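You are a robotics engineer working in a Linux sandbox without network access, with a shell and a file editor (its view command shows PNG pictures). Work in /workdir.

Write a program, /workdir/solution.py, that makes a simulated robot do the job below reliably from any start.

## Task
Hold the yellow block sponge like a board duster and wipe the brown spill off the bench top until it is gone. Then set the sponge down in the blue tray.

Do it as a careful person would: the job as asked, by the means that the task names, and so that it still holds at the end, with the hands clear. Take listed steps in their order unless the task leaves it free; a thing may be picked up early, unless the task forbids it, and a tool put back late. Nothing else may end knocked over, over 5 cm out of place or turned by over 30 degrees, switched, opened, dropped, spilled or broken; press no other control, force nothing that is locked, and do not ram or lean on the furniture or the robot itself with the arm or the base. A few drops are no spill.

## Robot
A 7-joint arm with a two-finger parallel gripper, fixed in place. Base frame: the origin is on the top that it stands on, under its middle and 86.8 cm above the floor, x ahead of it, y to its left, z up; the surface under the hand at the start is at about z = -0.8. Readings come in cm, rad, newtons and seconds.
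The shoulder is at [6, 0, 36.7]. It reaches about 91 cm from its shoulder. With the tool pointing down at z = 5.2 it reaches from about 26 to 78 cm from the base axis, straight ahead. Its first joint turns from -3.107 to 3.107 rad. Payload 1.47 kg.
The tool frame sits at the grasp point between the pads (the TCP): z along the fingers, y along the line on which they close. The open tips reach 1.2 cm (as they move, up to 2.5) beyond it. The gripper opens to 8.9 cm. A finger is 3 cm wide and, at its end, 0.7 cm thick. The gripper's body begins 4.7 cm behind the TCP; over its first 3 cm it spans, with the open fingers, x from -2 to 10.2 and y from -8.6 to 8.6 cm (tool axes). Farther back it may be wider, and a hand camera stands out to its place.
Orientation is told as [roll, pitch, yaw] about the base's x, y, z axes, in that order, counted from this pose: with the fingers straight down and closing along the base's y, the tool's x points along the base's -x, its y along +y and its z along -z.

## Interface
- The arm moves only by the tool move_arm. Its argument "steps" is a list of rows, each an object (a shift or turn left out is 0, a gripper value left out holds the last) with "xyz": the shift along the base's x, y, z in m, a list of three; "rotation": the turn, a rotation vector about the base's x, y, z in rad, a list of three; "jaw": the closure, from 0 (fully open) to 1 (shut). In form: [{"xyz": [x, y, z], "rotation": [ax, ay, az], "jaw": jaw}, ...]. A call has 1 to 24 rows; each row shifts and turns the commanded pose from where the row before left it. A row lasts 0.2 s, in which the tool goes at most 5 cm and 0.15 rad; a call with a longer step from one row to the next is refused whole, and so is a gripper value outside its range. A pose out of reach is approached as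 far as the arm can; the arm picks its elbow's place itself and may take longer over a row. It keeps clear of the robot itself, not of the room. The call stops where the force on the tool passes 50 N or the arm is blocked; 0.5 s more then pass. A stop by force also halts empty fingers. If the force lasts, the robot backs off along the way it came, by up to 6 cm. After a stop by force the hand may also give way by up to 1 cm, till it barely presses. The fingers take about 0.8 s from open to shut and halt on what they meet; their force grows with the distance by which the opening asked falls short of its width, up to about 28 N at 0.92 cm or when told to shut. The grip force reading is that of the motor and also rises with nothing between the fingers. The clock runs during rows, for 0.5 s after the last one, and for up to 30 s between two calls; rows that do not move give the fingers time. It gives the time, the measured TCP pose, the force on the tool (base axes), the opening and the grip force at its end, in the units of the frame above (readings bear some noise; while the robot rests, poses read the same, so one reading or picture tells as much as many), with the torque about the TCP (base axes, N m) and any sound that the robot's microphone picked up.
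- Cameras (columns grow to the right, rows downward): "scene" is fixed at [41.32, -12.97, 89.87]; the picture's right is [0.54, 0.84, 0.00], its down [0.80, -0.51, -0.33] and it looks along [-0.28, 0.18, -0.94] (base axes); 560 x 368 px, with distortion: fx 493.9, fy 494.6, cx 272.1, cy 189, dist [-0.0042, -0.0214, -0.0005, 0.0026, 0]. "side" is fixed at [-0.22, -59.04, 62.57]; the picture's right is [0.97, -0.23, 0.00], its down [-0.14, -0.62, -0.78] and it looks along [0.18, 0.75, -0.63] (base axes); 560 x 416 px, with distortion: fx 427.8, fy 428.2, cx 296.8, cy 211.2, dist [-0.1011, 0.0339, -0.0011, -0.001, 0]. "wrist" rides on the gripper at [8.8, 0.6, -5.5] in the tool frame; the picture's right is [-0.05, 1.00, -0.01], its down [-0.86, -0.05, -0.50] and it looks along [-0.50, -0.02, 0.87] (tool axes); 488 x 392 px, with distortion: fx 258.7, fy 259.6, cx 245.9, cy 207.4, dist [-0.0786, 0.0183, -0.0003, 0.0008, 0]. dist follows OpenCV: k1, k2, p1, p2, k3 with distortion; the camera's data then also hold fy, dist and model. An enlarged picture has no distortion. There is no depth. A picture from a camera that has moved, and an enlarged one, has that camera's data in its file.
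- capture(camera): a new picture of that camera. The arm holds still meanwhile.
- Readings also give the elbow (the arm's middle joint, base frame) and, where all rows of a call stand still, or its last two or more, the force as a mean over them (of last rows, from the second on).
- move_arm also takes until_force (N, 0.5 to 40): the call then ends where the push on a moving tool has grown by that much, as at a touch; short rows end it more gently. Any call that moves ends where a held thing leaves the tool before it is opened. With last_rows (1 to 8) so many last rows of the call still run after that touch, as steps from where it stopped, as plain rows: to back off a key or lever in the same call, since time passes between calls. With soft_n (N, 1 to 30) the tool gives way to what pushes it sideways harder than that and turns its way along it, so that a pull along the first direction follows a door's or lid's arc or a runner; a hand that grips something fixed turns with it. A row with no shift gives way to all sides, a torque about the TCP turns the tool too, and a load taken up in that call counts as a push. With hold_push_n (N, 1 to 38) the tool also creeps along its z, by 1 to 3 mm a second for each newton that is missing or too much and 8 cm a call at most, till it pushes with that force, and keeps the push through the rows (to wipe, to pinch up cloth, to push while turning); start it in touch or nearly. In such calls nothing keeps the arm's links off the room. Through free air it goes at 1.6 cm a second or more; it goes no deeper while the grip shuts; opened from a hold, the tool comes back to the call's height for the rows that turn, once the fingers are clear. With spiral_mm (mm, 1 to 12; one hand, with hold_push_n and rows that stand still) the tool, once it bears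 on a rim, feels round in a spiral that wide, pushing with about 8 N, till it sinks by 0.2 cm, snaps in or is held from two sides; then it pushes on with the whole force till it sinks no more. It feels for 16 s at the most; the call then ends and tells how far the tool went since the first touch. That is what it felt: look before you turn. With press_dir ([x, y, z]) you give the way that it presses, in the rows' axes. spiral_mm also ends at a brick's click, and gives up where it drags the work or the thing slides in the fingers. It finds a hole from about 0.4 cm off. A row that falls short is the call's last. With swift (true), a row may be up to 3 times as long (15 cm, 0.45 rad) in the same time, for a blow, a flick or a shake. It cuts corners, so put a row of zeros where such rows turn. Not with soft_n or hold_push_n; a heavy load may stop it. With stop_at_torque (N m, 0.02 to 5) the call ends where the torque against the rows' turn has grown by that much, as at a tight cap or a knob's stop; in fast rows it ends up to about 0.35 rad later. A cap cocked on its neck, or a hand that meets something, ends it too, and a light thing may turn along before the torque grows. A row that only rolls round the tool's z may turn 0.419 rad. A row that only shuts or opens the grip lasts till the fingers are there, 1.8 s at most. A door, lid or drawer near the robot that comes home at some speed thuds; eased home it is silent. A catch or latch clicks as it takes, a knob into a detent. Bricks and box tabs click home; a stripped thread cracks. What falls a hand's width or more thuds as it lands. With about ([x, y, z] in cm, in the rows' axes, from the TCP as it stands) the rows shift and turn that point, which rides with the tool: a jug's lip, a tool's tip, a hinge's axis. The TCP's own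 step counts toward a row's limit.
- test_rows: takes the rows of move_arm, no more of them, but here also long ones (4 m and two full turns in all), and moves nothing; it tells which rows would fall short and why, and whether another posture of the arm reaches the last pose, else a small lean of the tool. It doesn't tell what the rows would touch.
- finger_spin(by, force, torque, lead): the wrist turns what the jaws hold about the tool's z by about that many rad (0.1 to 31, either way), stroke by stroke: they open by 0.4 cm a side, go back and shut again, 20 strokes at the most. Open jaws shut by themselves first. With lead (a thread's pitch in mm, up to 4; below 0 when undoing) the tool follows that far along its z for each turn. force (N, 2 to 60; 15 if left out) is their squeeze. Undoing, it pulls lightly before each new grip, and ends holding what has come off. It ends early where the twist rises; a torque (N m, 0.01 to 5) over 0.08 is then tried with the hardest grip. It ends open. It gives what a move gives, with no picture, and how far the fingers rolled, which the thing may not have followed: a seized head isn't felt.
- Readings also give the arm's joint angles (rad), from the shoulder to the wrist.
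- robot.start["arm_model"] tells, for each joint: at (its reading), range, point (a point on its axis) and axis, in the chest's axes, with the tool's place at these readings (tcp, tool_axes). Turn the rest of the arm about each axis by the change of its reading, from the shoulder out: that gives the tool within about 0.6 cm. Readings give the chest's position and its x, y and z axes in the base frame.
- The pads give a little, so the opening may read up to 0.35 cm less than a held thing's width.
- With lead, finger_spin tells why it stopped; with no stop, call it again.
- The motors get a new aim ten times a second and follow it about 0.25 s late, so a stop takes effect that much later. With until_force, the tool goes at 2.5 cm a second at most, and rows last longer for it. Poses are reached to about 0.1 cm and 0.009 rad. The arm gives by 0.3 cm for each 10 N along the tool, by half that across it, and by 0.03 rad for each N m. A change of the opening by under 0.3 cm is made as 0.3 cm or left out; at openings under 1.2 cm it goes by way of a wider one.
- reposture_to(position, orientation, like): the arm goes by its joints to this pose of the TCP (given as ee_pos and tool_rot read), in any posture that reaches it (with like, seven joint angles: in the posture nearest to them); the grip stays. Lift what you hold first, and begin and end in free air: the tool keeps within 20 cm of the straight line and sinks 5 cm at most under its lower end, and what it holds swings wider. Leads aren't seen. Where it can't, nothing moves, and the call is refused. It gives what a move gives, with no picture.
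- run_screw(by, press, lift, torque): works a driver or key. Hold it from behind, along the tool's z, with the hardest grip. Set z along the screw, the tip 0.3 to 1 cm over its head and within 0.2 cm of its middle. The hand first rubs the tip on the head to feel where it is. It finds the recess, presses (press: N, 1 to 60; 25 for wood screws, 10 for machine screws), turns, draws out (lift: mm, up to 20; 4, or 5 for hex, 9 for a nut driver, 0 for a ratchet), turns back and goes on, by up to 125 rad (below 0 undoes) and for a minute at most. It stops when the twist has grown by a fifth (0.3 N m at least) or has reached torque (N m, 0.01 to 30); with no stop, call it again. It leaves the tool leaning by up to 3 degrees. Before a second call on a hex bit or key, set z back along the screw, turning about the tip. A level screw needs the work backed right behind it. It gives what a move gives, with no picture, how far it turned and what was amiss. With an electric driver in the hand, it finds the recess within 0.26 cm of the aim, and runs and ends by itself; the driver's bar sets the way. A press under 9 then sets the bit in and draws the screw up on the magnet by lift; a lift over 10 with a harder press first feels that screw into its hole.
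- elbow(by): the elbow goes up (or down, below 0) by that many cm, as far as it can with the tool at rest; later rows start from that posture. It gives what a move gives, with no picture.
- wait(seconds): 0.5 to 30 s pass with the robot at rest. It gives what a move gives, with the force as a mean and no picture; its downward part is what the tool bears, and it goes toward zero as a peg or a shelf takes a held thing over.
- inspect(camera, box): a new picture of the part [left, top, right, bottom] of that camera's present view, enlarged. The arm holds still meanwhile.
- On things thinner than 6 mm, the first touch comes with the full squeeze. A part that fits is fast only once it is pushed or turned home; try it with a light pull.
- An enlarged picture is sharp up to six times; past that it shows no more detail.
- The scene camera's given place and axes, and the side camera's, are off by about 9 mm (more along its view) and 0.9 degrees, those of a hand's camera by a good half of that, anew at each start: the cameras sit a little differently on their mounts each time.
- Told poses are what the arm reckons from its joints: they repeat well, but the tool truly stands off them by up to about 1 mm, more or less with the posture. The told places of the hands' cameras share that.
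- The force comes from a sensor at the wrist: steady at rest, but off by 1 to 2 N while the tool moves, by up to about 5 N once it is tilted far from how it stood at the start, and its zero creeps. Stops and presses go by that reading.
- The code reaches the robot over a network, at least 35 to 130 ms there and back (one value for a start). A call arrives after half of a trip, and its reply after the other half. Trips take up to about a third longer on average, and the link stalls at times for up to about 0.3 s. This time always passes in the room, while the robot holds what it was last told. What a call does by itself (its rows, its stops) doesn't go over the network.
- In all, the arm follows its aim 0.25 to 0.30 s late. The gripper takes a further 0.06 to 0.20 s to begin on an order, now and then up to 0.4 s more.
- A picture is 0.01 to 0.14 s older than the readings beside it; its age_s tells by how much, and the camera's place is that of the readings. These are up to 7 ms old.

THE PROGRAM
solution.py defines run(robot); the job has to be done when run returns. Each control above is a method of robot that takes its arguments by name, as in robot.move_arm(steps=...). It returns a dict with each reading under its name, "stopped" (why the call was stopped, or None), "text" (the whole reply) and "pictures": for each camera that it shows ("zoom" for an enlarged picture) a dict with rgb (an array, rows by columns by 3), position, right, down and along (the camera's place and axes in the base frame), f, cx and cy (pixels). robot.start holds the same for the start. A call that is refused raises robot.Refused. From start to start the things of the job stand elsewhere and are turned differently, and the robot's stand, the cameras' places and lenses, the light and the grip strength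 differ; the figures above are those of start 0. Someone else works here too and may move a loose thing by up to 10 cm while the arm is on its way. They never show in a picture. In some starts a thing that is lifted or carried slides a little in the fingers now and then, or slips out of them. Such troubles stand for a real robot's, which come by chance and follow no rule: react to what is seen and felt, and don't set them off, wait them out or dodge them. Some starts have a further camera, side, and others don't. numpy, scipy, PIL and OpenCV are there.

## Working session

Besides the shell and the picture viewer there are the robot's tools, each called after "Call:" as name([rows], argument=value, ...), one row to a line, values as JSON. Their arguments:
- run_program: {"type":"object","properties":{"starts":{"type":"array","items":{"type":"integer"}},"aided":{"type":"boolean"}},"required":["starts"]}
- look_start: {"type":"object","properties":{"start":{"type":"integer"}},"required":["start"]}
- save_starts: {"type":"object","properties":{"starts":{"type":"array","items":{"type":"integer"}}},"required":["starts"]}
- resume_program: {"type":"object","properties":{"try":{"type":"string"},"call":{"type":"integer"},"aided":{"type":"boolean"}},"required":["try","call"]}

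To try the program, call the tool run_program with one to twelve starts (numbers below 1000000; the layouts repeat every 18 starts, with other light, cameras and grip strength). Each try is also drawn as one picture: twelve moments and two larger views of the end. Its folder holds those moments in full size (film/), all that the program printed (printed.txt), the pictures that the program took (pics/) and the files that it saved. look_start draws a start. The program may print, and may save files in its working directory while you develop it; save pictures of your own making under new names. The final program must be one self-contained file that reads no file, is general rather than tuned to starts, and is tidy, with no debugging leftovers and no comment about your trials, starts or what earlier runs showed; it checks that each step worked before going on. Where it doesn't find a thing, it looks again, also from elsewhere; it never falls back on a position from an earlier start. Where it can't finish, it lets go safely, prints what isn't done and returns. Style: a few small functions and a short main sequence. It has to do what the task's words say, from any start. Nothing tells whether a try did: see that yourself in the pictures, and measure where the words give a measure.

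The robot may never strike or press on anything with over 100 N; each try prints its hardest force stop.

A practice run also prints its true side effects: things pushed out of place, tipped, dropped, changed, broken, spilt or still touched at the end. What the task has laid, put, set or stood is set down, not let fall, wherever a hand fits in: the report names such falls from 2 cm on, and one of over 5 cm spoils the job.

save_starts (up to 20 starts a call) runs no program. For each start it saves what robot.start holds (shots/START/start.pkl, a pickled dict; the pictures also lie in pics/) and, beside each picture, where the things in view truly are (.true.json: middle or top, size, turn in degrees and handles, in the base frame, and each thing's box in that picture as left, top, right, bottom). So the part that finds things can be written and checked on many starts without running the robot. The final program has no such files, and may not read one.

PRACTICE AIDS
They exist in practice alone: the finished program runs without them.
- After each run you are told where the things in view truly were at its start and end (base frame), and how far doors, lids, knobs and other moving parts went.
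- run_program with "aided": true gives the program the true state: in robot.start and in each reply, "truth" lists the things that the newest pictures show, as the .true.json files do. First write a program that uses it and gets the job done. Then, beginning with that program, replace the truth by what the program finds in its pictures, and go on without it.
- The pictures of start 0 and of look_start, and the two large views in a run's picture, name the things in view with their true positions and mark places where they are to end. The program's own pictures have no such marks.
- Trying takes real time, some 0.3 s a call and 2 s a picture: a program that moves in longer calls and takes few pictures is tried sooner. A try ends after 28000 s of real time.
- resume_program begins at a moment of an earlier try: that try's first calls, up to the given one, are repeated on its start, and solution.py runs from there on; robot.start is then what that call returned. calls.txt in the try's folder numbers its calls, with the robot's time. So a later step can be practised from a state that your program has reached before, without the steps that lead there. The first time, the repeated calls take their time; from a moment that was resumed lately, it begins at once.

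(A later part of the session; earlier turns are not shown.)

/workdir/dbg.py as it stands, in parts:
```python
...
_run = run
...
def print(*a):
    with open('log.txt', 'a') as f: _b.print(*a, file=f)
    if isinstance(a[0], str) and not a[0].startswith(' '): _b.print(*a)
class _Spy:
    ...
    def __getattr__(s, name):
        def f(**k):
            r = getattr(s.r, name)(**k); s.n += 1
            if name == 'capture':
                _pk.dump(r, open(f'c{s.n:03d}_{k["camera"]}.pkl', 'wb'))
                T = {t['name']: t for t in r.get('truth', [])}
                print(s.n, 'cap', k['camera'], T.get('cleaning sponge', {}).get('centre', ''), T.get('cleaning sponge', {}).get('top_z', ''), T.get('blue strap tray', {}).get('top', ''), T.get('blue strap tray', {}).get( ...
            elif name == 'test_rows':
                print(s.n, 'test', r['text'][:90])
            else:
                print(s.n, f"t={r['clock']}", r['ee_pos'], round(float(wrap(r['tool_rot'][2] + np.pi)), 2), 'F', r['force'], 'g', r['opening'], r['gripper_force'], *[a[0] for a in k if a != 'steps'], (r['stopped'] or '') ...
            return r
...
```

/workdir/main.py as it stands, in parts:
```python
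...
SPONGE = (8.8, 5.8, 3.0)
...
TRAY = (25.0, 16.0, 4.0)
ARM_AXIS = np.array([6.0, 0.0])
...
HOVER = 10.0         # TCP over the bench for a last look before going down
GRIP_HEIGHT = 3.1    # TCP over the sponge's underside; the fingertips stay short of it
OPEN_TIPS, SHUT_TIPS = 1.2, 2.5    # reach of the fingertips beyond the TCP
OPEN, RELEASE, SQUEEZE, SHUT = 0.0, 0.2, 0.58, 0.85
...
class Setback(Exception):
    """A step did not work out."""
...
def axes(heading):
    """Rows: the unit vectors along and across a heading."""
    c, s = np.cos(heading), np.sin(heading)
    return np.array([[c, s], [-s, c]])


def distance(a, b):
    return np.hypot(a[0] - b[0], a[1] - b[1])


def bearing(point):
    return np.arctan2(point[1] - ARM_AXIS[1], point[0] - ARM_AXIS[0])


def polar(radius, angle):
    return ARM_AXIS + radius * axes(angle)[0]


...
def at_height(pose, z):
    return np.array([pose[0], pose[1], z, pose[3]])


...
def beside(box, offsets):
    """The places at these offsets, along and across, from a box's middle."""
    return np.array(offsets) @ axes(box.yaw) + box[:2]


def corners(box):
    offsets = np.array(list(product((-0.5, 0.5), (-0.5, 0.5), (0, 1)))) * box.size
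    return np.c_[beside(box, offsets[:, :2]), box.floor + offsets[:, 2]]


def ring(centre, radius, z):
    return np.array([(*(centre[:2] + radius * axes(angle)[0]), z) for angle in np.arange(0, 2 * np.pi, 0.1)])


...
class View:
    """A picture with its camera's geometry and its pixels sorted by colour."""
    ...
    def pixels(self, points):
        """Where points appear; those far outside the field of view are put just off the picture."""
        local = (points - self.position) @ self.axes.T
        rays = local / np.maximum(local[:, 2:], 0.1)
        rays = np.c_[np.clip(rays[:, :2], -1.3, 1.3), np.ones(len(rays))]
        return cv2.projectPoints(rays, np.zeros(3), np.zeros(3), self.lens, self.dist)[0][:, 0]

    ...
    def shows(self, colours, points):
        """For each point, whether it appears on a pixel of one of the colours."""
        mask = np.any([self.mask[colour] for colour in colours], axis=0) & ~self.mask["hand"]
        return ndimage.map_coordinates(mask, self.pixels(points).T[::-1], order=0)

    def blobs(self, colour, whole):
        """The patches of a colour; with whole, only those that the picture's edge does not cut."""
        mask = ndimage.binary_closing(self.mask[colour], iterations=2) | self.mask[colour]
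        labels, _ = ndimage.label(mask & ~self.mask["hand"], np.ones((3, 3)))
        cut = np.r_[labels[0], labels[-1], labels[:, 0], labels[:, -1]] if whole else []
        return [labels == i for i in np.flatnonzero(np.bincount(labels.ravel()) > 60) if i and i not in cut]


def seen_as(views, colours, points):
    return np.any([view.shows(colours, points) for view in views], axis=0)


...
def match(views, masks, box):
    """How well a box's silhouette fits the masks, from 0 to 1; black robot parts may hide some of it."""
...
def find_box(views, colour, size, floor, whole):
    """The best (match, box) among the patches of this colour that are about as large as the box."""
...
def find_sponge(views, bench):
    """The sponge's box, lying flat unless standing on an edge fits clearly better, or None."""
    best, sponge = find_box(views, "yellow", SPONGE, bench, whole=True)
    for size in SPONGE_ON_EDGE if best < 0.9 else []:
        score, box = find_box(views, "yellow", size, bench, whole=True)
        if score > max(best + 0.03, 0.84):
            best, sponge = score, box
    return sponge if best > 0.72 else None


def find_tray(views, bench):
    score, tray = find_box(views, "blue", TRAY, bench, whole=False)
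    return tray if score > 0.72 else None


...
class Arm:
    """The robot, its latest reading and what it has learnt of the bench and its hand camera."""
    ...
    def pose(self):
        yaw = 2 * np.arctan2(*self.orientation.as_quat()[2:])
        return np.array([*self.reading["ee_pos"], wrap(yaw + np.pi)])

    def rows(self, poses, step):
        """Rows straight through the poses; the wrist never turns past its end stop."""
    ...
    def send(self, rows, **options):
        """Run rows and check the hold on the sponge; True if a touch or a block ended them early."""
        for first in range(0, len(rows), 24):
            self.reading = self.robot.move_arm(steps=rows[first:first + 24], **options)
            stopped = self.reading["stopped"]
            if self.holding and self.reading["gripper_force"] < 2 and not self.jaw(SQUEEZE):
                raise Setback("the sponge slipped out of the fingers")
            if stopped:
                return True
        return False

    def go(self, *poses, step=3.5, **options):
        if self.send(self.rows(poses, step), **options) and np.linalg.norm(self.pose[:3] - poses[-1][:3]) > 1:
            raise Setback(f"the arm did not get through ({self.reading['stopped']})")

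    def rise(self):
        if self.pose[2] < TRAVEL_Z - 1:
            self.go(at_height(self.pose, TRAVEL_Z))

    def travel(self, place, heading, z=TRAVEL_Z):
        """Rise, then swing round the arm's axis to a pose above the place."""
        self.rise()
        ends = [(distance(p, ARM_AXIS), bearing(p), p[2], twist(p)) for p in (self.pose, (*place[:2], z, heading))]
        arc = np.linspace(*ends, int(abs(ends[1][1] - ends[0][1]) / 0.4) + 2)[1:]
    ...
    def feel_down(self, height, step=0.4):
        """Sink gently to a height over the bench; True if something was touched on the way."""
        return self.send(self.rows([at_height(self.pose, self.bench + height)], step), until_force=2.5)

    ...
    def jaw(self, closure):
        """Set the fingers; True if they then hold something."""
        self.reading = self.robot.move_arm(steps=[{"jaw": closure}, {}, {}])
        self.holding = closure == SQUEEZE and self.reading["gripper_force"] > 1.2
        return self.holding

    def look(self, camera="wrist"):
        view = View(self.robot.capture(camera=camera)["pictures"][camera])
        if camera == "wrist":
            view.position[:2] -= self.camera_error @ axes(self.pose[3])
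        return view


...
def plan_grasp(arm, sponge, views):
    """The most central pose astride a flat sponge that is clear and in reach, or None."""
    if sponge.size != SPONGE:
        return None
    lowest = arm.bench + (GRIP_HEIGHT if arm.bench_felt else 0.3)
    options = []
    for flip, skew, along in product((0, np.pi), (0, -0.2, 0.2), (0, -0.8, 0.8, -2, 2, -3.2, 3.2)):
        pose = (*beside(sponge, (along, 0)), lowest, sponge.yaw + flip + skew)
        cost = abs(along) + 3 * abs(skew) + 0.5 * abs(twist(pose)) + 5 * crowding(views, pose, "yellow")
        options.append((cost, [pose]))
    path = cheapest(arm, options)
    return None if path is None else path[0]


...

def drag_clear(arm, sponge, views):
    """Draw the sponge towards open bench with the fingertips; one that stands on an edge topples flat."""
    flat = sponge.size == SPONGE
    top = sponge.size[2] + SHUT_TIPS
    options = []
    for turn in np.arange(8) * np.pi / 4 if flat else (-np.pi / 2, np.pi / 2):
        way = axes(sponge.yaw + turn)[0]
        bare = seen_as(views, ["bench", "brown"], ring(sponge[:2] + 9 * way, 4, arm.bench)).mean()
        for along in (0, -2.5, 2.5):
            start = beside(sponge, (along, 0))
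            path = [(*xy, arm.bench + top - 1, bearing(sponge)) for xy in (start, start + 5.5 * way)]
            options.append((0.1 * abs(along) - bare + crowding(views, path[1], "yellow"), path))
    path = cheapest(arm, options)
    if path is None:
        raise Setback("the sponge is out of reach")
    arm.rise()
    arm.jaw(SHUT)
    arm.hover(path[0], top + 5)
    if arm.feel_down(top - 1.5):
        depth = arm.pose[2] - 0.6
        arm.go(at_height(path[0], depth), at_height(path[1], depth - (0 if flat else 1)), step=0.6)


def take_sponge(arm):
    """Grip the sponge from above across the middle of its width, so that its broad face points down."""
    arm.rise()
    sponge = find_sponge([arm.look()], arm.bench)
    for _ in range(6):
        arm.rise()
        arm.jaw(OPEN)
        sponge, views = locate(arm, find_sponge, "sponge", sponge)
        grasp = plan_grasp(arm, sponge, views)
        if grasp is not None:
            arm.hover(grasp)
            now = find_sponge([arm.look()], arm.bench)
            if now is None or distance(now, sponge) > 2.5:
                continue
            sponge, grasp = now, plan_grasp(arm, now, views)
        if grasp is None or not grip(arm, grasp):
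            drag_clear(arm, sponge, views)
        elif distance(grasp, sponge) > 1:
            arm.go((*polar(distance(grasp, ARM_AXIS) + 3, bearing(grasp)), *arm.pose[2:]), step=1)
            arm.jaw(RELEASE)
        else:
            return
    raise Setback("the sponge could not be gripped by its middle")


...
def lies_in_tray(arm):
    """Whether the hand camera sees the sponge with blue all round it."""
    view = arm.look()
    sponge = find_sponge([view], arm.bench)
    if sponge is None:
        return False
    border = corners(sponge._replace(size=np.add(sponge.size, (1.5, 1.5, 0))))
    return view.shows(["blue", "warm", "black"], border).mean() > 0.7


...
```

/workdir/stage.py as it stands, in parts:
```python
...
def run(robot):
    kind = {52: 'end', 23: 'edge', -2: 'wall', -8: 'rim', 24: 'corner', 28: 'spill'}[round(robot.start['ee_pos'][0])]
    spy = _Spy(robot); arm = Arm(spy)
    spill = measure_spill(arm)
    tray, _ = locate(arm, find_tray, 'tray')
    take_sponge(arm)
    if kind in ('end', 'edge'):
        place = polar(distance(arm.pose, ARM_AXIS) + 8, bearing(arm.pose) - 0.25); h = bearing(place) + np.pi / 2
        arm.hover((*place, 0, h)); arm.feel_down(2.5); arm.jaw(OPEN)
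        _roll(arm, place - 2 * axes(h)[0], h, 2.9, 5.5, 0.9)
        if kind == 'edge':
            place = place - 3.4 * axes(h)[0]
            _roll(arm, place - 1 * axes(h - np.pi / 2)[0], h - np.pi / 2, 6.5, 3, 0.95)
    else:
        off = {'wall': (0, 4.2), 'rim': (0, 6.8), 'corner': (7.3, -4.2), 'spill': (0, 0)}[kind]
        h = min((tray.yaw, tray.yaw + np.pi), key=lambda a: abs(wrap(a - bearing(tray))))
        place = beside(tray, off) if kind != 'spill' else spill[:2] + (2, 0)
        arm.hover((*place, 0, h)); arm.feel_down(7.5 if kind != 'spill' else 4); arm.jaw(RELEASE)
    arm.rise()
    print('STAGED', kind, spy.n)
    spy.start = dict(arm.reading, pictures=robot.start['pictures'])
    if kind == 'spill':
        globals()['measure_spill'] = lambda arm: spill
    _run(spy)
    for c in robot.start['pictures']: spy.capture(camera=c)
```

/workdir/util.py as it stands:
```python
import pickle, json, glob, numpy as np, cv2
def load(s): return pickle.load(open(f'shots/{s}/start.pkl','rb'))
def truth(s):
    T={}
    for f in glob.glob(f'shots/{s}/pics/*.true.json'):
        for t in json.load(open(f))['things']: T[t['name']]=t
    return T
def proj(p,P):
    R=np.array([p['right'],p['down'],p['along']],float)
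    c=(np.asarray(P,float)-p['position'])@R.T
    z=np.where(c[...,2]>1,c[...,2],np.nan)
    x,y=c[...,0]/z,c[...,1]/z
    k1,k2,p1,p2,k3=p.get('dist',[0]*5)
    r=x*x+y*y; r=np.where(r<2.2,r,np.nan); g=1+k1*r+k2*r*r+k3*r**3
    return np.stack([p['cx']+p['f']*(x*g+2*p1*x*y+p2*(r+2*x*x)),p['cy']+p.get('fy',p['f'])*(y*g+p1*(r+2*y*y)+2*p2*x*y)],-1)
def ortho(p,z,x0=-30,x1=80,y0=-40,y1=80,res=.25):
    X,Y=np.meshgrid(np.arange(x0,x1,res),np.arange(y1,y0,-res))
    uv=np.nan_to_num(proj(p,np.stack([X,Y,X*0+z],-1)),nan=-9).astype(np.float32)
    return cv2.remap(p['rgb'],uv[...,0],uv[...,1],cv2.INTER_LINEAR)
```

Call:
resume_program(try="014_start10", call=72, aided=true)

```text
start 10: the program ran to its end; ended at 141 s after 72 calls; force stops 0; side effects: sponge is still touched; sponge was laid on the spill, not wiped over it; picture: runs/016_start10/film.png
truly, at the start (base frame, cm): cleaning sponge middle [11.2, 33.3, 0.5]; blue strap tray top [47.2, 53.1, -0.6], turned -165.0 degrees; suede brush middle [25.6, 19.8, 0.7], turned 102.0 degrees; polishing cloth middle [0.1, 8.2, -0.9], its own corners [[14.5, 8.2, -0.9], [0.6, 22.2, -0.8], [-13.6, 8.4, -0.9], [0.2, -5.7, -0.9]], 100% lying open; strap tray middle [47.2, 53.1, 1.0], turned -165.0 degrees
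truly, at the end (base frame, cm): cleaning sponge middle [11.7, 31.6, 0.6]; blue strap tray top [47.2, 53.1, -0.6], turned -165.0 degrees; suede brush middle [25.6, 19.8, 0.7], turned 102.0 degrees; polishing cloth middle [0.1, 8.2, -0.9], its own corners [[14.5, 8.2, -0.9], [0.6, 22.2, -0.8], [-13.6, 8.4, -0.9], [0.2, -5.7, -0.9]], 100% lying open; cleaner spray trigger middle [-1.3, 59.2, 17.0], turned to -0.0 degrees (shut 0.0, open 20.0); proofer spray trigger middle [-14.6, 47.7, 17.0], turned to -0.0 degrees (shut 0.0, open 20.0); proofer spray middle [-16.3, 50.3, 10.3], turned 123.0 degrees; blow station valve button middle [-22.9, 30.6, 5.0], slid to -0.0 (shut 0.0, open 0.5); cleaner spray middle [-2.7, 62.0, 10.3], turned 116.0 degrees; dull buckle middle [6.3, 68.2, -0.1], turned 107.0 degrees; dull buckle middle [11.3, 71.6, -0.1], turned 144.0 degrees; strap tray middle [47.2, 53.1, 1.0], turned -165.0 degrees; dull buckle tray middle [6.3, 73.6, 1.0], turned 124.0 degrees
truly, parts that move: cleaner spray trigger turns from 0 (shut) to 20 (open) degrees: -0 at the start, -0 to -0 on the way, -0 at the end; proofer spray trigger turns from 0 (shut) to 20 (open) degrees: -0 at the start, -0 to -0 on the way, -0 at the end; blow station valve button slides from 0 (shut) to 5 (open) mm: -0 at the start, -0 to -0 on the way, -0 at the end
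[11.61       33.09        4.48        0.48160265] [-1.019, -0.443, 2.611, 2.609, 0.997, 0.272, 0.173] [-0.47, 15.6, 61.19]
every row is in reach
-0.1 [1, 1, 1, 1, 1, 1, 1, 1, 1, 1]
-0.03 [1, 1, 1, 1, 1, 1, 1, 1, 1, 1]
0 [1, 1, 1, 1, 1, 1, 1, 1, 1, 1]
0.03 [1, 1, 1, 1, 1, 1, 1, 1, 1, 1]
0.1 [1, 1, 1, 1, 1, 1, 1, 1, 1, 1]
0 0.4 [11.6  33.14  2.68  0.48] [-0.03, 17.4, 60.11] 
0 1.5 [11.59 33.07  2.59  0.48] [-0.1, 17.5, 59.99] 
-0.3 0.4 [11.6  32.83  2.6   0.48] [0.08, 17.38, 60.1] 
-0.3 1.5 [11.63 32.79  2.54  0.48] [0.01, 17.52, 59.99] 
-0.6 0.4 [11.56 32.48  2.58  0.48] [0.31, 17.3, 60.22] 
-0.6 1.5 [11.66 32.47  2.55  0.48] [-0.1, 17.4, 60.11] 
-1 0.4 [11.6  32.12  2.58  0.48] [0.12, 17.3, 60.2] 
-1 1.5 [11.6  32.08  2.59  0.49] [-0.31, 17.2, 60.21] 
-1.5 0.4 [11.59 31.57  2.62  0.48] [-0.02, 17.09, 60.3] 
-1.5 1.5 [11.67 31.6   2.58  0.48] [0.31, 17.19, 60.39]
```

```bash
cd /workdir && grep -h -o 'stopped in row [0-9]*: .\{30\}' runs/*/log.txt | sed 's/row [0-9]*//' | sort | uniq -c; grep -l blocked runs/*/log.txt; grep -h ' test ' runs/01[01]*/log.txt | cut -d' ' -f3- | sed 's/[0-9.]\+/N/g' | sort | uniq -c | sort -rn | head; python - <<'E'
import pickle
d=pickle.load(open('shots/10/start.pkl','rb'))
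print(d['joint angles'],d['elbow'],d['ee_pos'],d['tool_rot'])
m=d['arm_model']; print([j['range'] for j in (m['joints'] if 'joints' in m else m)])
for s in range(0,18):
    d=pickle.load(open(f'shots/{s}/start.pkl','rb')); print(s,d['joint angles'],d['elbow'])
E
```

```text
     98 stopped in : the force on the tool changed 
     58 every row is in reach
      8 would fall short: row N (row N: the arm would meet the robot's body; short by N cm and N
      7 would fall short: row N, N, N, N, N, N (row N: the arm would meet the robot's body; shor
      7 would fall short: row N, N, N (row N: the arm would meet the robot's body; short by N c
      4 would fall short: row N, N, N, N (row N: joint N, N at its end (N is at the shoulder); sh
      3 would fall short: row N, N, N, N, N, N, N, N, N, N, N, N (row N: the arm would meet the
      3 would fall short: row N, N, N (row N: joint N, N at its end (N is at the shoulder); short
      2 would fall short: row N, N, N, N, N, N, N (row N: joint N, N at its end (N is at the shou
      2 would fall short: row N, N, N, N, N (row N: the arm would meet the robot's body; short b
      2 would fall short: row N (row N: the arm would meet the robot's body; short by N cm and
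[0.744, -0.435, 0.08, 2.599, 0.037, 0.976, -2.347] [0.09, -4.81, 65.49] [28.25, 24.13, 28.05] [0.0, -0.003, 0.001]Traceback (most recent call last):
  File "<stdin>", line 4, in <module>
TypeError: string indices must be integers, not 'str'
```

```bash
cd /workdir && cat > exp.py <<'E'

def run(robot):
    arm = Arm(robot); p = arm.pose
    for _ in range(2):
        try:
            arm.reading = robot.elbow(by=10)
            print(arm.pose.round(2), arm.reading['elbow'], arm.reading['joint angles'], arm.reading['stopped'], arm.reading['clock'], arm.reading['text'][-150:])
        except robot.Refused as e:
            print('refused', e)
    arm.send(arm.rows([at_height(arm.pose, 1.6)], 0.4), until_force=2.5)
    print(arm.pose.round(2), arm.reading['elbow'], arm.reading['joint angles'], arm.reading['force'], arm.reading['stopped'])
E
grep -v '# DEBUG' main.py | cat - exp.py > solution.py
```

```text
(no output)
```

Call:
resume_program(try="014_start10", call=72)

```text
start 10: the program ran to its end; ended at 101 s after 3 calls; force stops 0; side effects: sponge is still touched; sponge was laid on the spill, not wiped over it; picture: runs/017_start10/film.png
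truly, at the start (base frame, cm): cleaning sponge middle [11.2, 33.3, 0.5]; blue strap tray top [47.2, 53.1, -0.6], turned -165.0 degrees; suede brush middle [25.6, 19.8, 0.7], turned 102.0 degrees; polishing cloth middle [0.1, 8.2, -0.9], its own corners [[14.5, 8.2, -0.9], [0.6, 22.2, -0.8], [-13.6, 8.4, -0.9], [0.2, -5.7, -0.9]], 100% lying open; strap tray middle [47.2, 53.1, 1.0], turned -165.0 degrees
truly, at the end (base frame, cm): cleaning sponge middle [11.6, 33.1, 0.6]; blue strap tray top [47.2, 53.1, -0.6], turned -165.0 degrees; suede brush middle [25.6, 19.8, 0.7], turned 102.0 degrees; polishing cloth middle [0.1, 8.2, -0.9], its own corners [[14.5, 8.2, -0.9], [0.6, 22.2, -0.8], [-13.6, 8.4, -0.9], [0.2, -5.7, -0.9]], 100% lying open; cleaner spray trigger middle [-1.3, 59.2, 17.0], turned to -0.0 degrees (shut 0.0, open 20.0); proofer spray trigger middle [-14.6, 47.7, 17.0], turned to -0.0 degrees (shut 0.0, open 20.0); cleaner spray middle [-2.7, 62.0, 10.3], turned 116.0 degrees; proofer spray middle [-16.3, 50.3, 10.3], turned 123.0 degrees; blow station valve button middle [-22.9, 30.6, 5.0], slid to -0.0 (shut 0.0, open 0.5); dull buckle middle [6.3, 68.2, -0.1], turned 107.0 degrees; dull buckle middle [11.3, 71.6, -0.1], turned 144.0 degrees; strap tray middle [47.2, 53.1, 1.0], turned -165.0 degrees; dull buckle tray middle [6.3, 73.6, 1.0], turned 124.0 degrees; dull buckle middle [1.3, 75.7, -0.1], turned 101.0 degrees
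truly, parts that move: cleaner spray trigger turns from 0 (shut) to 20 (open) degrees: -0 at the start, -0 to -0 on the way, -0 at the end; proofer spray trigger turns from 0 (shut) to 20 (open) degrees: -0 at the start, -0 to -0 on the way, -0 at the end; blow station valve button slides from 0 (shut) to 5 (open) mm: -0 at the start, -0 to -0 on the way, -0 at the end
[11.61 33.05  4.46  0.48] [2.11, 15.5, 61.8] [-1.21, -0.398, 2.775, 2.634, 0.817, 0.202, 0.304] None 97.8 ached as far as the arm can: row 1
chest position: [0.01, 0.01, 36.68]
chest axes: [[1.0, 0.0, 0.0], [0.0, 1.0, 0.0], [0.0, 0.0, 1.0]]
stops so far: 1
[11.62 33.07  4.47  0.48] [5.8, 15.09, 62.28] [-1.513, -0.356, 3.005, 2.676, 0.428, 0.131, 0.593] None 99.0 ached as far as the arm can: row 1
chest position: [0.01, 0.01, 36.68]
chest axes: [[1.0, 0.0, 0.0], [0.0, 1.0, 0.0], [0.0, 0.0, 1.0]]
stops so far: 1
[11.62 33.14  2.63  0.48] [5.9, 17.2, 61.0] [-1.538, -0.438, 3.06, 2.646, 0.557, 0.07, 0.492] [0.1, 0.3, 1.5] stopped in row 7: the force on the tool changed by as much as was asked; the commanded pose now lies on the row's line, as far along as the tool got
```

```bash
cd /workdir && cp main.py main_v2.py && python - <<'E'
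s=open('main.py').read()
def rep(a,b):
    global s
    assert s.count(a)==1,(s.count(a),a)
    s=s.replace(a,b)

rep('''def corners(box):''','''def within(box, places):
    """For each place, whether it lies in the box's footprint; without a box none does."""
    if box is None:
        return np.zeros(len(places), bool)
    offsets = (np.array(places)[:, :2] - box[:2]) @ axes(box.yaw).T
    return np.all(2 * abs(offsets) < box.size[:2], axis=1)


def corners(box):''')
rep('''        labels, _ = ndimage.label(mask & ~self.mask["hand"], np.ones((3, 3)))''',
    '''        labels, _ = ndimage.label(ndimage.binary_fill_holes(mask) & ~self.mask["hand"], np.ones((3, 3)))''')
rep('max(best + 0.03, 0.84)','max(best + 0.03, 0.82)')
rep('''        """Run rows and check the hold on the sponge; True if a touch or a block ended them early."""''',
    '''        """Run rows and check the hold on the sponge; gives the reason if they ended early."""''')
rep('''            if stopped:
                return True
        return False

    def go(self, *poses, step=3.5, **options):
        if self.send(self.rows(poses, step), **options) and np.linalg.norm(self.pose[:3] - poses[-1][:3]) > 1:
            raise Setback(f"the arm did not get through ({self.reading['stopped']})")
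''','''            if stopped:
                return stopped
        return ""

    def go(self, *poses, step=3.5, **options):
        """Move through the poses, raising the elbow if it is in the way; True if an awaited touch came."""
        for _ in range(3):
            stopped = self.send(self.rows(poses, step), **options)
            if "blocked" not in stopped:
                break
            self.reading = self.robot.elbow(by=10)
        touched = "until_force" in options and "force" in stopped
        if stopped and not touched and np.linalg.norm(self.pose[:3] - poses[-1][:3]) > 1:
            raise Setback(f"the arm did not get through ({stopped})")
        return touched
''')
rep('''        return self.send(self.rows([at_height(self.pose, self.bench + height)], step), until_force=2.5)''',
    '''        return self.go(at_height(self.pose, self.bench + height), step=step, until_force=2.5)''')
rep('''    if sponge.size != SPONGE:
        return None
''','''    sides = within(find_tray(views, arm.bench), beside(sponge, [(0, -5), (0, 5)]))
    if sponge.size != SPONGE or sides[0] != sides[1]:   # a tray wall would get between the fingers
        return None
''')
rep('''def drag_clear(arm, sponge, views):
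    """Draw the sponge towards open bench with the fingertips; one that stands on an edge topples flat."""
    flat = sponge.size == SPONGE
    top = sponge.size[2] + SHUT_TIPS
''','''def held_by_middle(arm):
    """Whether the hand camera sees the sponge stand out both ahead of the fingers and behind them."""
    ahead = 2.9 * axes(arm.pose[3])[0]
    ends = arm.pose[:3] + np.array([(*ahead, -GRIP_HEIGHT), (*-ahead, SPONGE[2] - GRIP_HEIGHT)])
    return arm.look().shows(["warm"], ends).all()


def release(arm):
    """Let go of the sponge where it rests; if it comes up clinging to a finger, press it off."""
    arm.jaw(RELEASE)
    for _ in range(2):
        arm.go(at_height(arm.pose, arm.bench + HOVER))
        if find_sponge([arm.look()], arm.bench):
            break
        arm.feel_down(GRIP_HEIGHT - 0.5)
        arm.jaw(OPEN)
    arm.rise()


def drag_clear(arm, sponge, views):
    """Draw the sponge towards open ground with the fingertips; one that stands on an edge topples flat."""
    flat = sponge.size == SPONGE
    top = sponge.size[2] + SHUT_TIPS
    ground = ["blue"] if within(find_tray(views, arm.bench), [sponge[:2]])[0] else ["bench", "brown"]
''')
rep('seen_as(views, ["bench", "brown"], ring(sponge[:2] + 9','seen_as(views, ground, ring(sponge[:2] + 9')
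rep('start + 5.5 * way','start + 4.5 * way')
rep('''        elif distance(grasp, sponge) > 1:
            arm.go((*polar(distance(grasp, ARM_AXIS) + 3, bearing(grasp)), *arm.pose[2:]), step=1)
            arm.jaw(RELEASE)''','''        elif distance(grasp, sponge) > 1 or not held_by_middle(arm):
            arm.go((*polar(distance(grasp, ARM_AXIS) + 3, bearing(grasp)), *arm.pose[2:]), step=1)
            release(arm)''')
rep('''        arm.jaw(RELEASE)
        raise Setback("the sponge had slid''','''        release(arm)
        raise Setback("the sponge had slid''')
rep('''    """Whether the hand camera sees the sponge with blue all round it."""
    view = arm.look()
    sponge = find_sponge([view], arm.bench)
    if sponge is None:
        return False
    border = corners(sponge._replace(size=np.add(sponge.size, (1.5, 1.5, 0))))
    return view.shows(["blue", "warm", "black"], border).mean() > 0.7
''','''    views = [arm.look()]
    sponge = find_sponge(views, arm.bench)
    return sponge is not None and within(find_tray(views, arm.bench), corners(sponge)).all()
''')
rep('''            arm.jaw(RELEASE)
            arm.rise()
            if not lies''','''            release(arm)
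            if not lies''')
rep('''            arm.jaw(RELEASE)
        arm.rise()
    except''','''            release(arm)
        arm.rise()
    except''')
open('main.py','w').write(s)
E
grep -v '# DEBUG' main.py > m.py
cat > off3.py <<'E'
import glob,pickle,re,numpy as np
from m import *
from multiprocessing import Pool
def one(d):
    L=open(d+'/log.txt').read().splitlines(); pose=None; held=[]; 
    for l in L:
        m=re.match(r'(\d+) t=\S+ \[(.*?)\] (\S+) F .* g (\S+) (\S+)',l)
        if m: pose=np.r_[[float(x) for x in m[2].split(',')],float(m[3])]; g=float(m[5])
        m=re.match(r'(\d+) cap wrist',l)
        if m and pose is not None:
            last=View(pickle.load(open(f'{d}/c{int(m[1]):03d}_wrist.pkl','rb'))['pictures']['wrist'])
            if g>3 and len(held)<3:
                a=np.arange(0,7,.1)[:,None]*axes(pose[3])[0]
                f=last.shows(['warm'],pose[:3]+np.c_[a,-GRIP_HEIGHT+0*a[:,0]]); b=last.shows(['warm'],pose[:3]+np.c_[-a,-.1+0*a[:,0]])
                held.append((np.argmin(f)/10,np.argmin(b)/10))
    sc,tr=find_box([last],'blue',TRAY,-.6,False); sp=find_sponge([last],-.6)
    return d[5:],np.min(held,axis=0).tolist(),round(sc,2),sp is not None and bool(within(tr,corners(sp)).all())
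with Pool(4) as p:
    for r in p.map(one,sorted(glob.glob('runs/008*')+glob.glob('runs/009*')+glob.glob('runs/010*'))): print(*r)
E
python off3.py; cat off1.py | head -40
```

```text
008_start1017 [5.1, 1.3] 0.94 True
008_start2026 [4.7, 3.2] 0.99 True
008_start3035 [0.0, 2.5] 0.96 True
008_start4044 [4.9, 2.6] 0.98 True
008_start5054 [4.7, 2.9] 0.99 True
008_start6063 [5.1, 2.1] 0.97 True
009_start1 [5.1, 3.2] 0.99 True
009_start2 [5.6, 3.3] 0.99 True
009_start3 [0.0, 2.2] 0.99 True
009_start4 [4.9, 2.0] 0.96 True
010_start7000 [4.8, 3.8] 0.99 True
010_start7001 [5.3, 3.0] 0.98 True
010_start7002 [5.4, 4.1] 0.95 True
010_start7007 [4.8, 2.5] 0.96 True
010_start7015 [0.0, 1.9] 0.96 True
010_start7016 [4.7, 2.8] 0.99 True
from util import *
import main as M, time, io, contextlib,sys
sp=json.load(open('spills.json'))
starts=sorted(int(x.split('/')[1]) for x in glob.glob('shots/*'))
from collections import Counter
C=Counter(); t0=time.time()
for s in starts:
    d=load(s); T={**truth(s%18),**truth(s%18+18)}
    tr={'sponge':T['cleaning sponge']['centre'],'tray':T['blue strap tray']['top'],'spill':sp[str(s%18)]}
    for c,p in d['pictures'].items():
        v=M.View(p)
        for n,f in [('sponge',M.find_sponge),('tray',M.find_tray),('spill',M.find_spill)]:
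            b=io.StringIO()
            with contextlib.redirect_stdout(b): r=f([v],-.5)
            k='none' if r is None else 'ok' if M.distance(r,tr[n])<6 else 'WRONG'
            C[n,c,k]+=1
            if k=='WRONG' or (k=='none' and c=='scene'): print(s,c,n,k,b.getvalue().strip().replace('np.float64','')[:150])
print(sorted(C.items()),time.time()-t0)
```

```bash
cd /workdir && cat > off4.py <<'E'
import glob,pickle,re,numpy as np
from m import *
ims=[]
for d in ['008_start1017','008_start3035','010_start7015','010_start7002']:
    d='runs/'+d; L=open(d+'/log.txt').read().splitlines(); pose=None; n=0; row=[]
    for l in L:
        m=re.match(r'(\d+) t=\S+ \[(.*?)\] (\S+) F .* g (\S+) (\S+)',l)
        if m: pose=np.r_[[float(x) for x in m[2].split(',')],float(m[3])]; g=float(m[5])
        m=re.match(r'(\d+) cap wrist',l)
        if m and pose is not None and g>3 and n<3:
            n+=1; p=pickle.load(open(f'{d}/c{int(m[1]):03d}_wrist.pkl','rb'))['pictures']['wrist']; v=View(p)
            im=p['rgb'][...,::-1].copy(); im[~v.mask['warm']]//=3; im[v.mask['yellow'],0]=160
            a=np.arange(0,6)[:,None]*axes(pose[3])[0]
            for q in v.pixels(pose[:3]+np.c_[a,-GRIP_HEIGHT+0*a[:,0]]): cv2.circle(im,tuple(int(x) for x in q),2,(0,0,255),-1)
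            for q in v.pixels(pose[:3]+np.c_[-a,-.1+0*a[:,0]]): cv2.circle(im,tuple(int(x) for x in q),2,(255,0,0),-1)
            row.append(im[100:,90:400])
    ims.append(np.vstack(row))
cv2.imwrite('pics/m.png',np.hstack(ims))
E
python off4.py
```

```text
(no output)
```

View /workdir/pics/m.png

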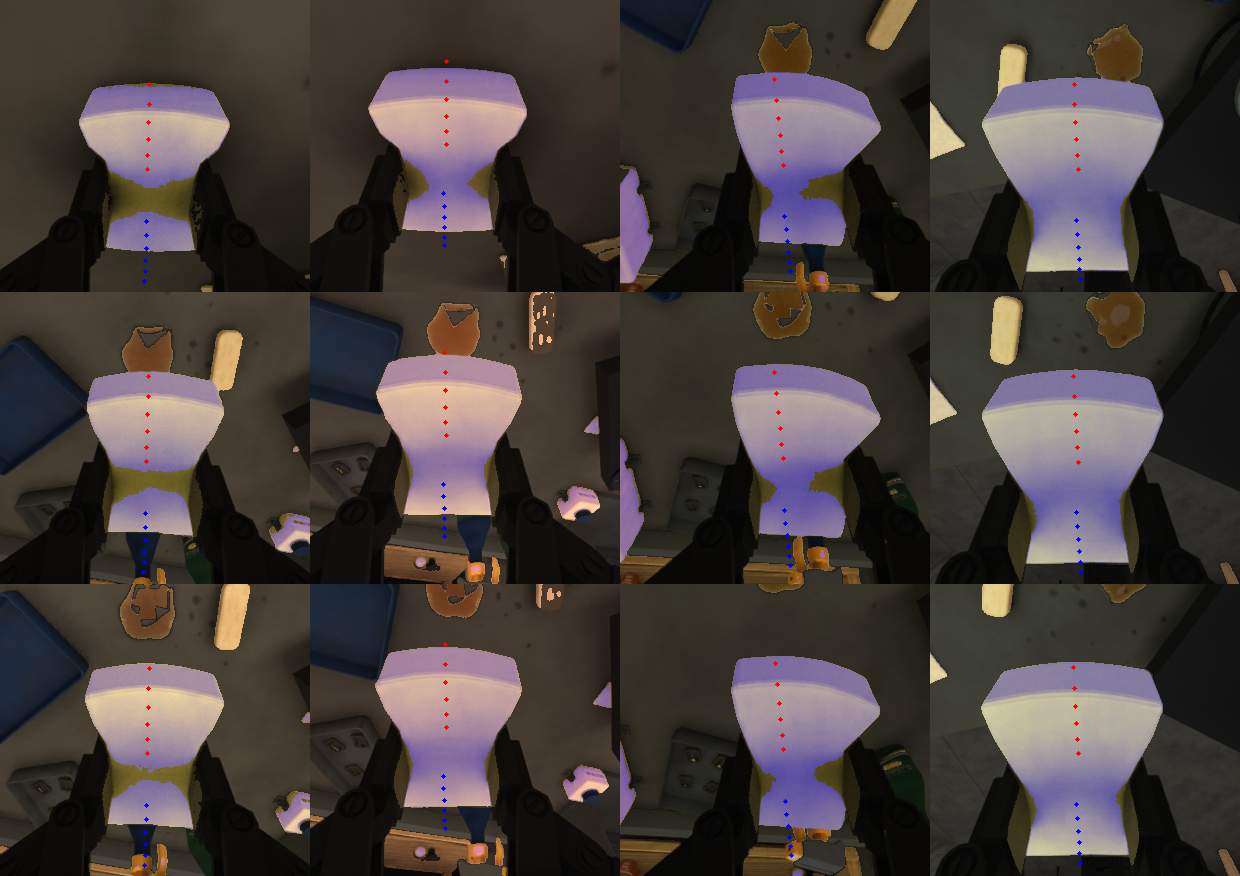

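```bash
cd /workdir && python - <<'E'
s=open('main.py').read()
a=s.index('def held_by_middle'); b=s.index('def release')
s=s[:a]+'''def held_by_middle(arm):
    """Whether the hand camera sees the sponge end about half its length ahead of the fingers."""
    probes = [(*(arm.pose[:2] + ahead * axes(arm.pose[3])[0]), arm.bench) for ahead in (2.8, 6.6)]
    near, far = arm.look().shows(["yellow"], np.array(probes))
    return near and not far


'''+s[b:]
open('main.py','w').write(s)
d=open('dbg.py').read()
d=d.replace("'e', round(r['elbow'][2]),","'e', round(r['elbow'][2]), 'pole', round(distance(r['elbow'], (-10, 17))),")
open('dbg.py','w').write(d)
E
python off1.py | tail -12
cat > stage2.py <<'E'

def _shifted(robot, name, shift, after_hover):
    """Test harness only: the hand camera's told place is shifted for a while, so a thing seems to be moved."""
    class F(_Spy):
        over = False; wiped = 0; looks = 0
        def move_arm(s, **k):
            s.last = _Spy.__getattr__(s, 'move_arm')(**k)
            if k.get('hold_push_n'): s.wiped = 1; s.looks = 0
            return s.last
        def capture(s, **k):
            r = _Spy.__getattr__(s, 'capture')(**k)
            s.looks += k['camera'] == 'wrist'
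            if not s.over and s.looks > 3 and s.wiped == (name == 'tray'):
                low = s.last['ee_pos'][2] < 15
                if not low or after_hover:
                    p = r['pictures'][k['camera']]; p['position'] = list(np.add(p['position'], (*shift, 0)))
                if low: s.over = True; print('SHIFT ends')
            return r
    f = F(robot); f.last = robot.start
    return f

_staged = run
def run(robot):
    k = {47: ('sponge', (2, 2.5), True), 36: ('sponge', (7, 3), True), 41: ('tray', (-5, -7), False), -4: ('tray', (-7, -3), True)}.get(round(robot.start['ee_pos'][0]))
    if k is None: return _staged(robot)
    spy = _shifted(robot, *k)
    _run(spy)
    for c in robot.start['pictures']: spy.capture(camera=c)
E
cat main.py dbg.py stage.py stage2.py > solution.py
sed -i "s/arm.feel_down(7.5 if kind != 'spill' else 4); arm.jaw(RELEASE)/arm.feel_down(7.5); release(arm)/" solution.py
```

```text
13 scene spill none spill []
25 scene spill none spill []
26 scene sponge none fit yellow 3.0 [[0.44, -2.5, 31.92, 1.73]]
  fit yellow 5.8 [[0.62, -2.72, 31.93, 1.42]]
  fit yellow 8.8 [[0.73, -2.84, 31.32, 1.45]]
29 scene spill none spill []
30 scene sponge none fit yellow 3.0 [[0.49, -0.89, 37.86, 1.12]]
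  fit yellow 5.8 [[0.6, 0.28, 37.47, 1.15]]
  fit yellow 8.8 [[0.76, 0.05, 36.91, 1.09]]
35 scene spill none spill []
54 scene spill none spill []
[(('spill', 'scene', 'none'), 10), (('spill', 'scene', 'ok'), 28), (('spill', 'side', 'ok'), 38), (('spill', 'wrist', 'none'), 16), (('spill', 'wrist', 'ok'), 22), (('sponge', 'scene', 'WRONG'), 1), (('sponge', 'scene', 'none'), 2), (('sponge', 'scene', 'ok'), 35), (('sponge', 'side', 'none'), 1), (('sponge', 'side', 'ok'), 37), (('sponge', 'wrist', 'none'), 26), (('sponge', 'wrist', 'ok'), 12), (('tray', 'scene', 'ok'), 38), (('tray', 'side', 'none'), 1), (('tray', 'side', 'ok'), 37), (('tray', 'wrist', 'WRONG'), 1), (('tray', 'wrist', 'none'), 12), (('tray', 'wrist', 'ok'), 25)] 16.75910496711731
```

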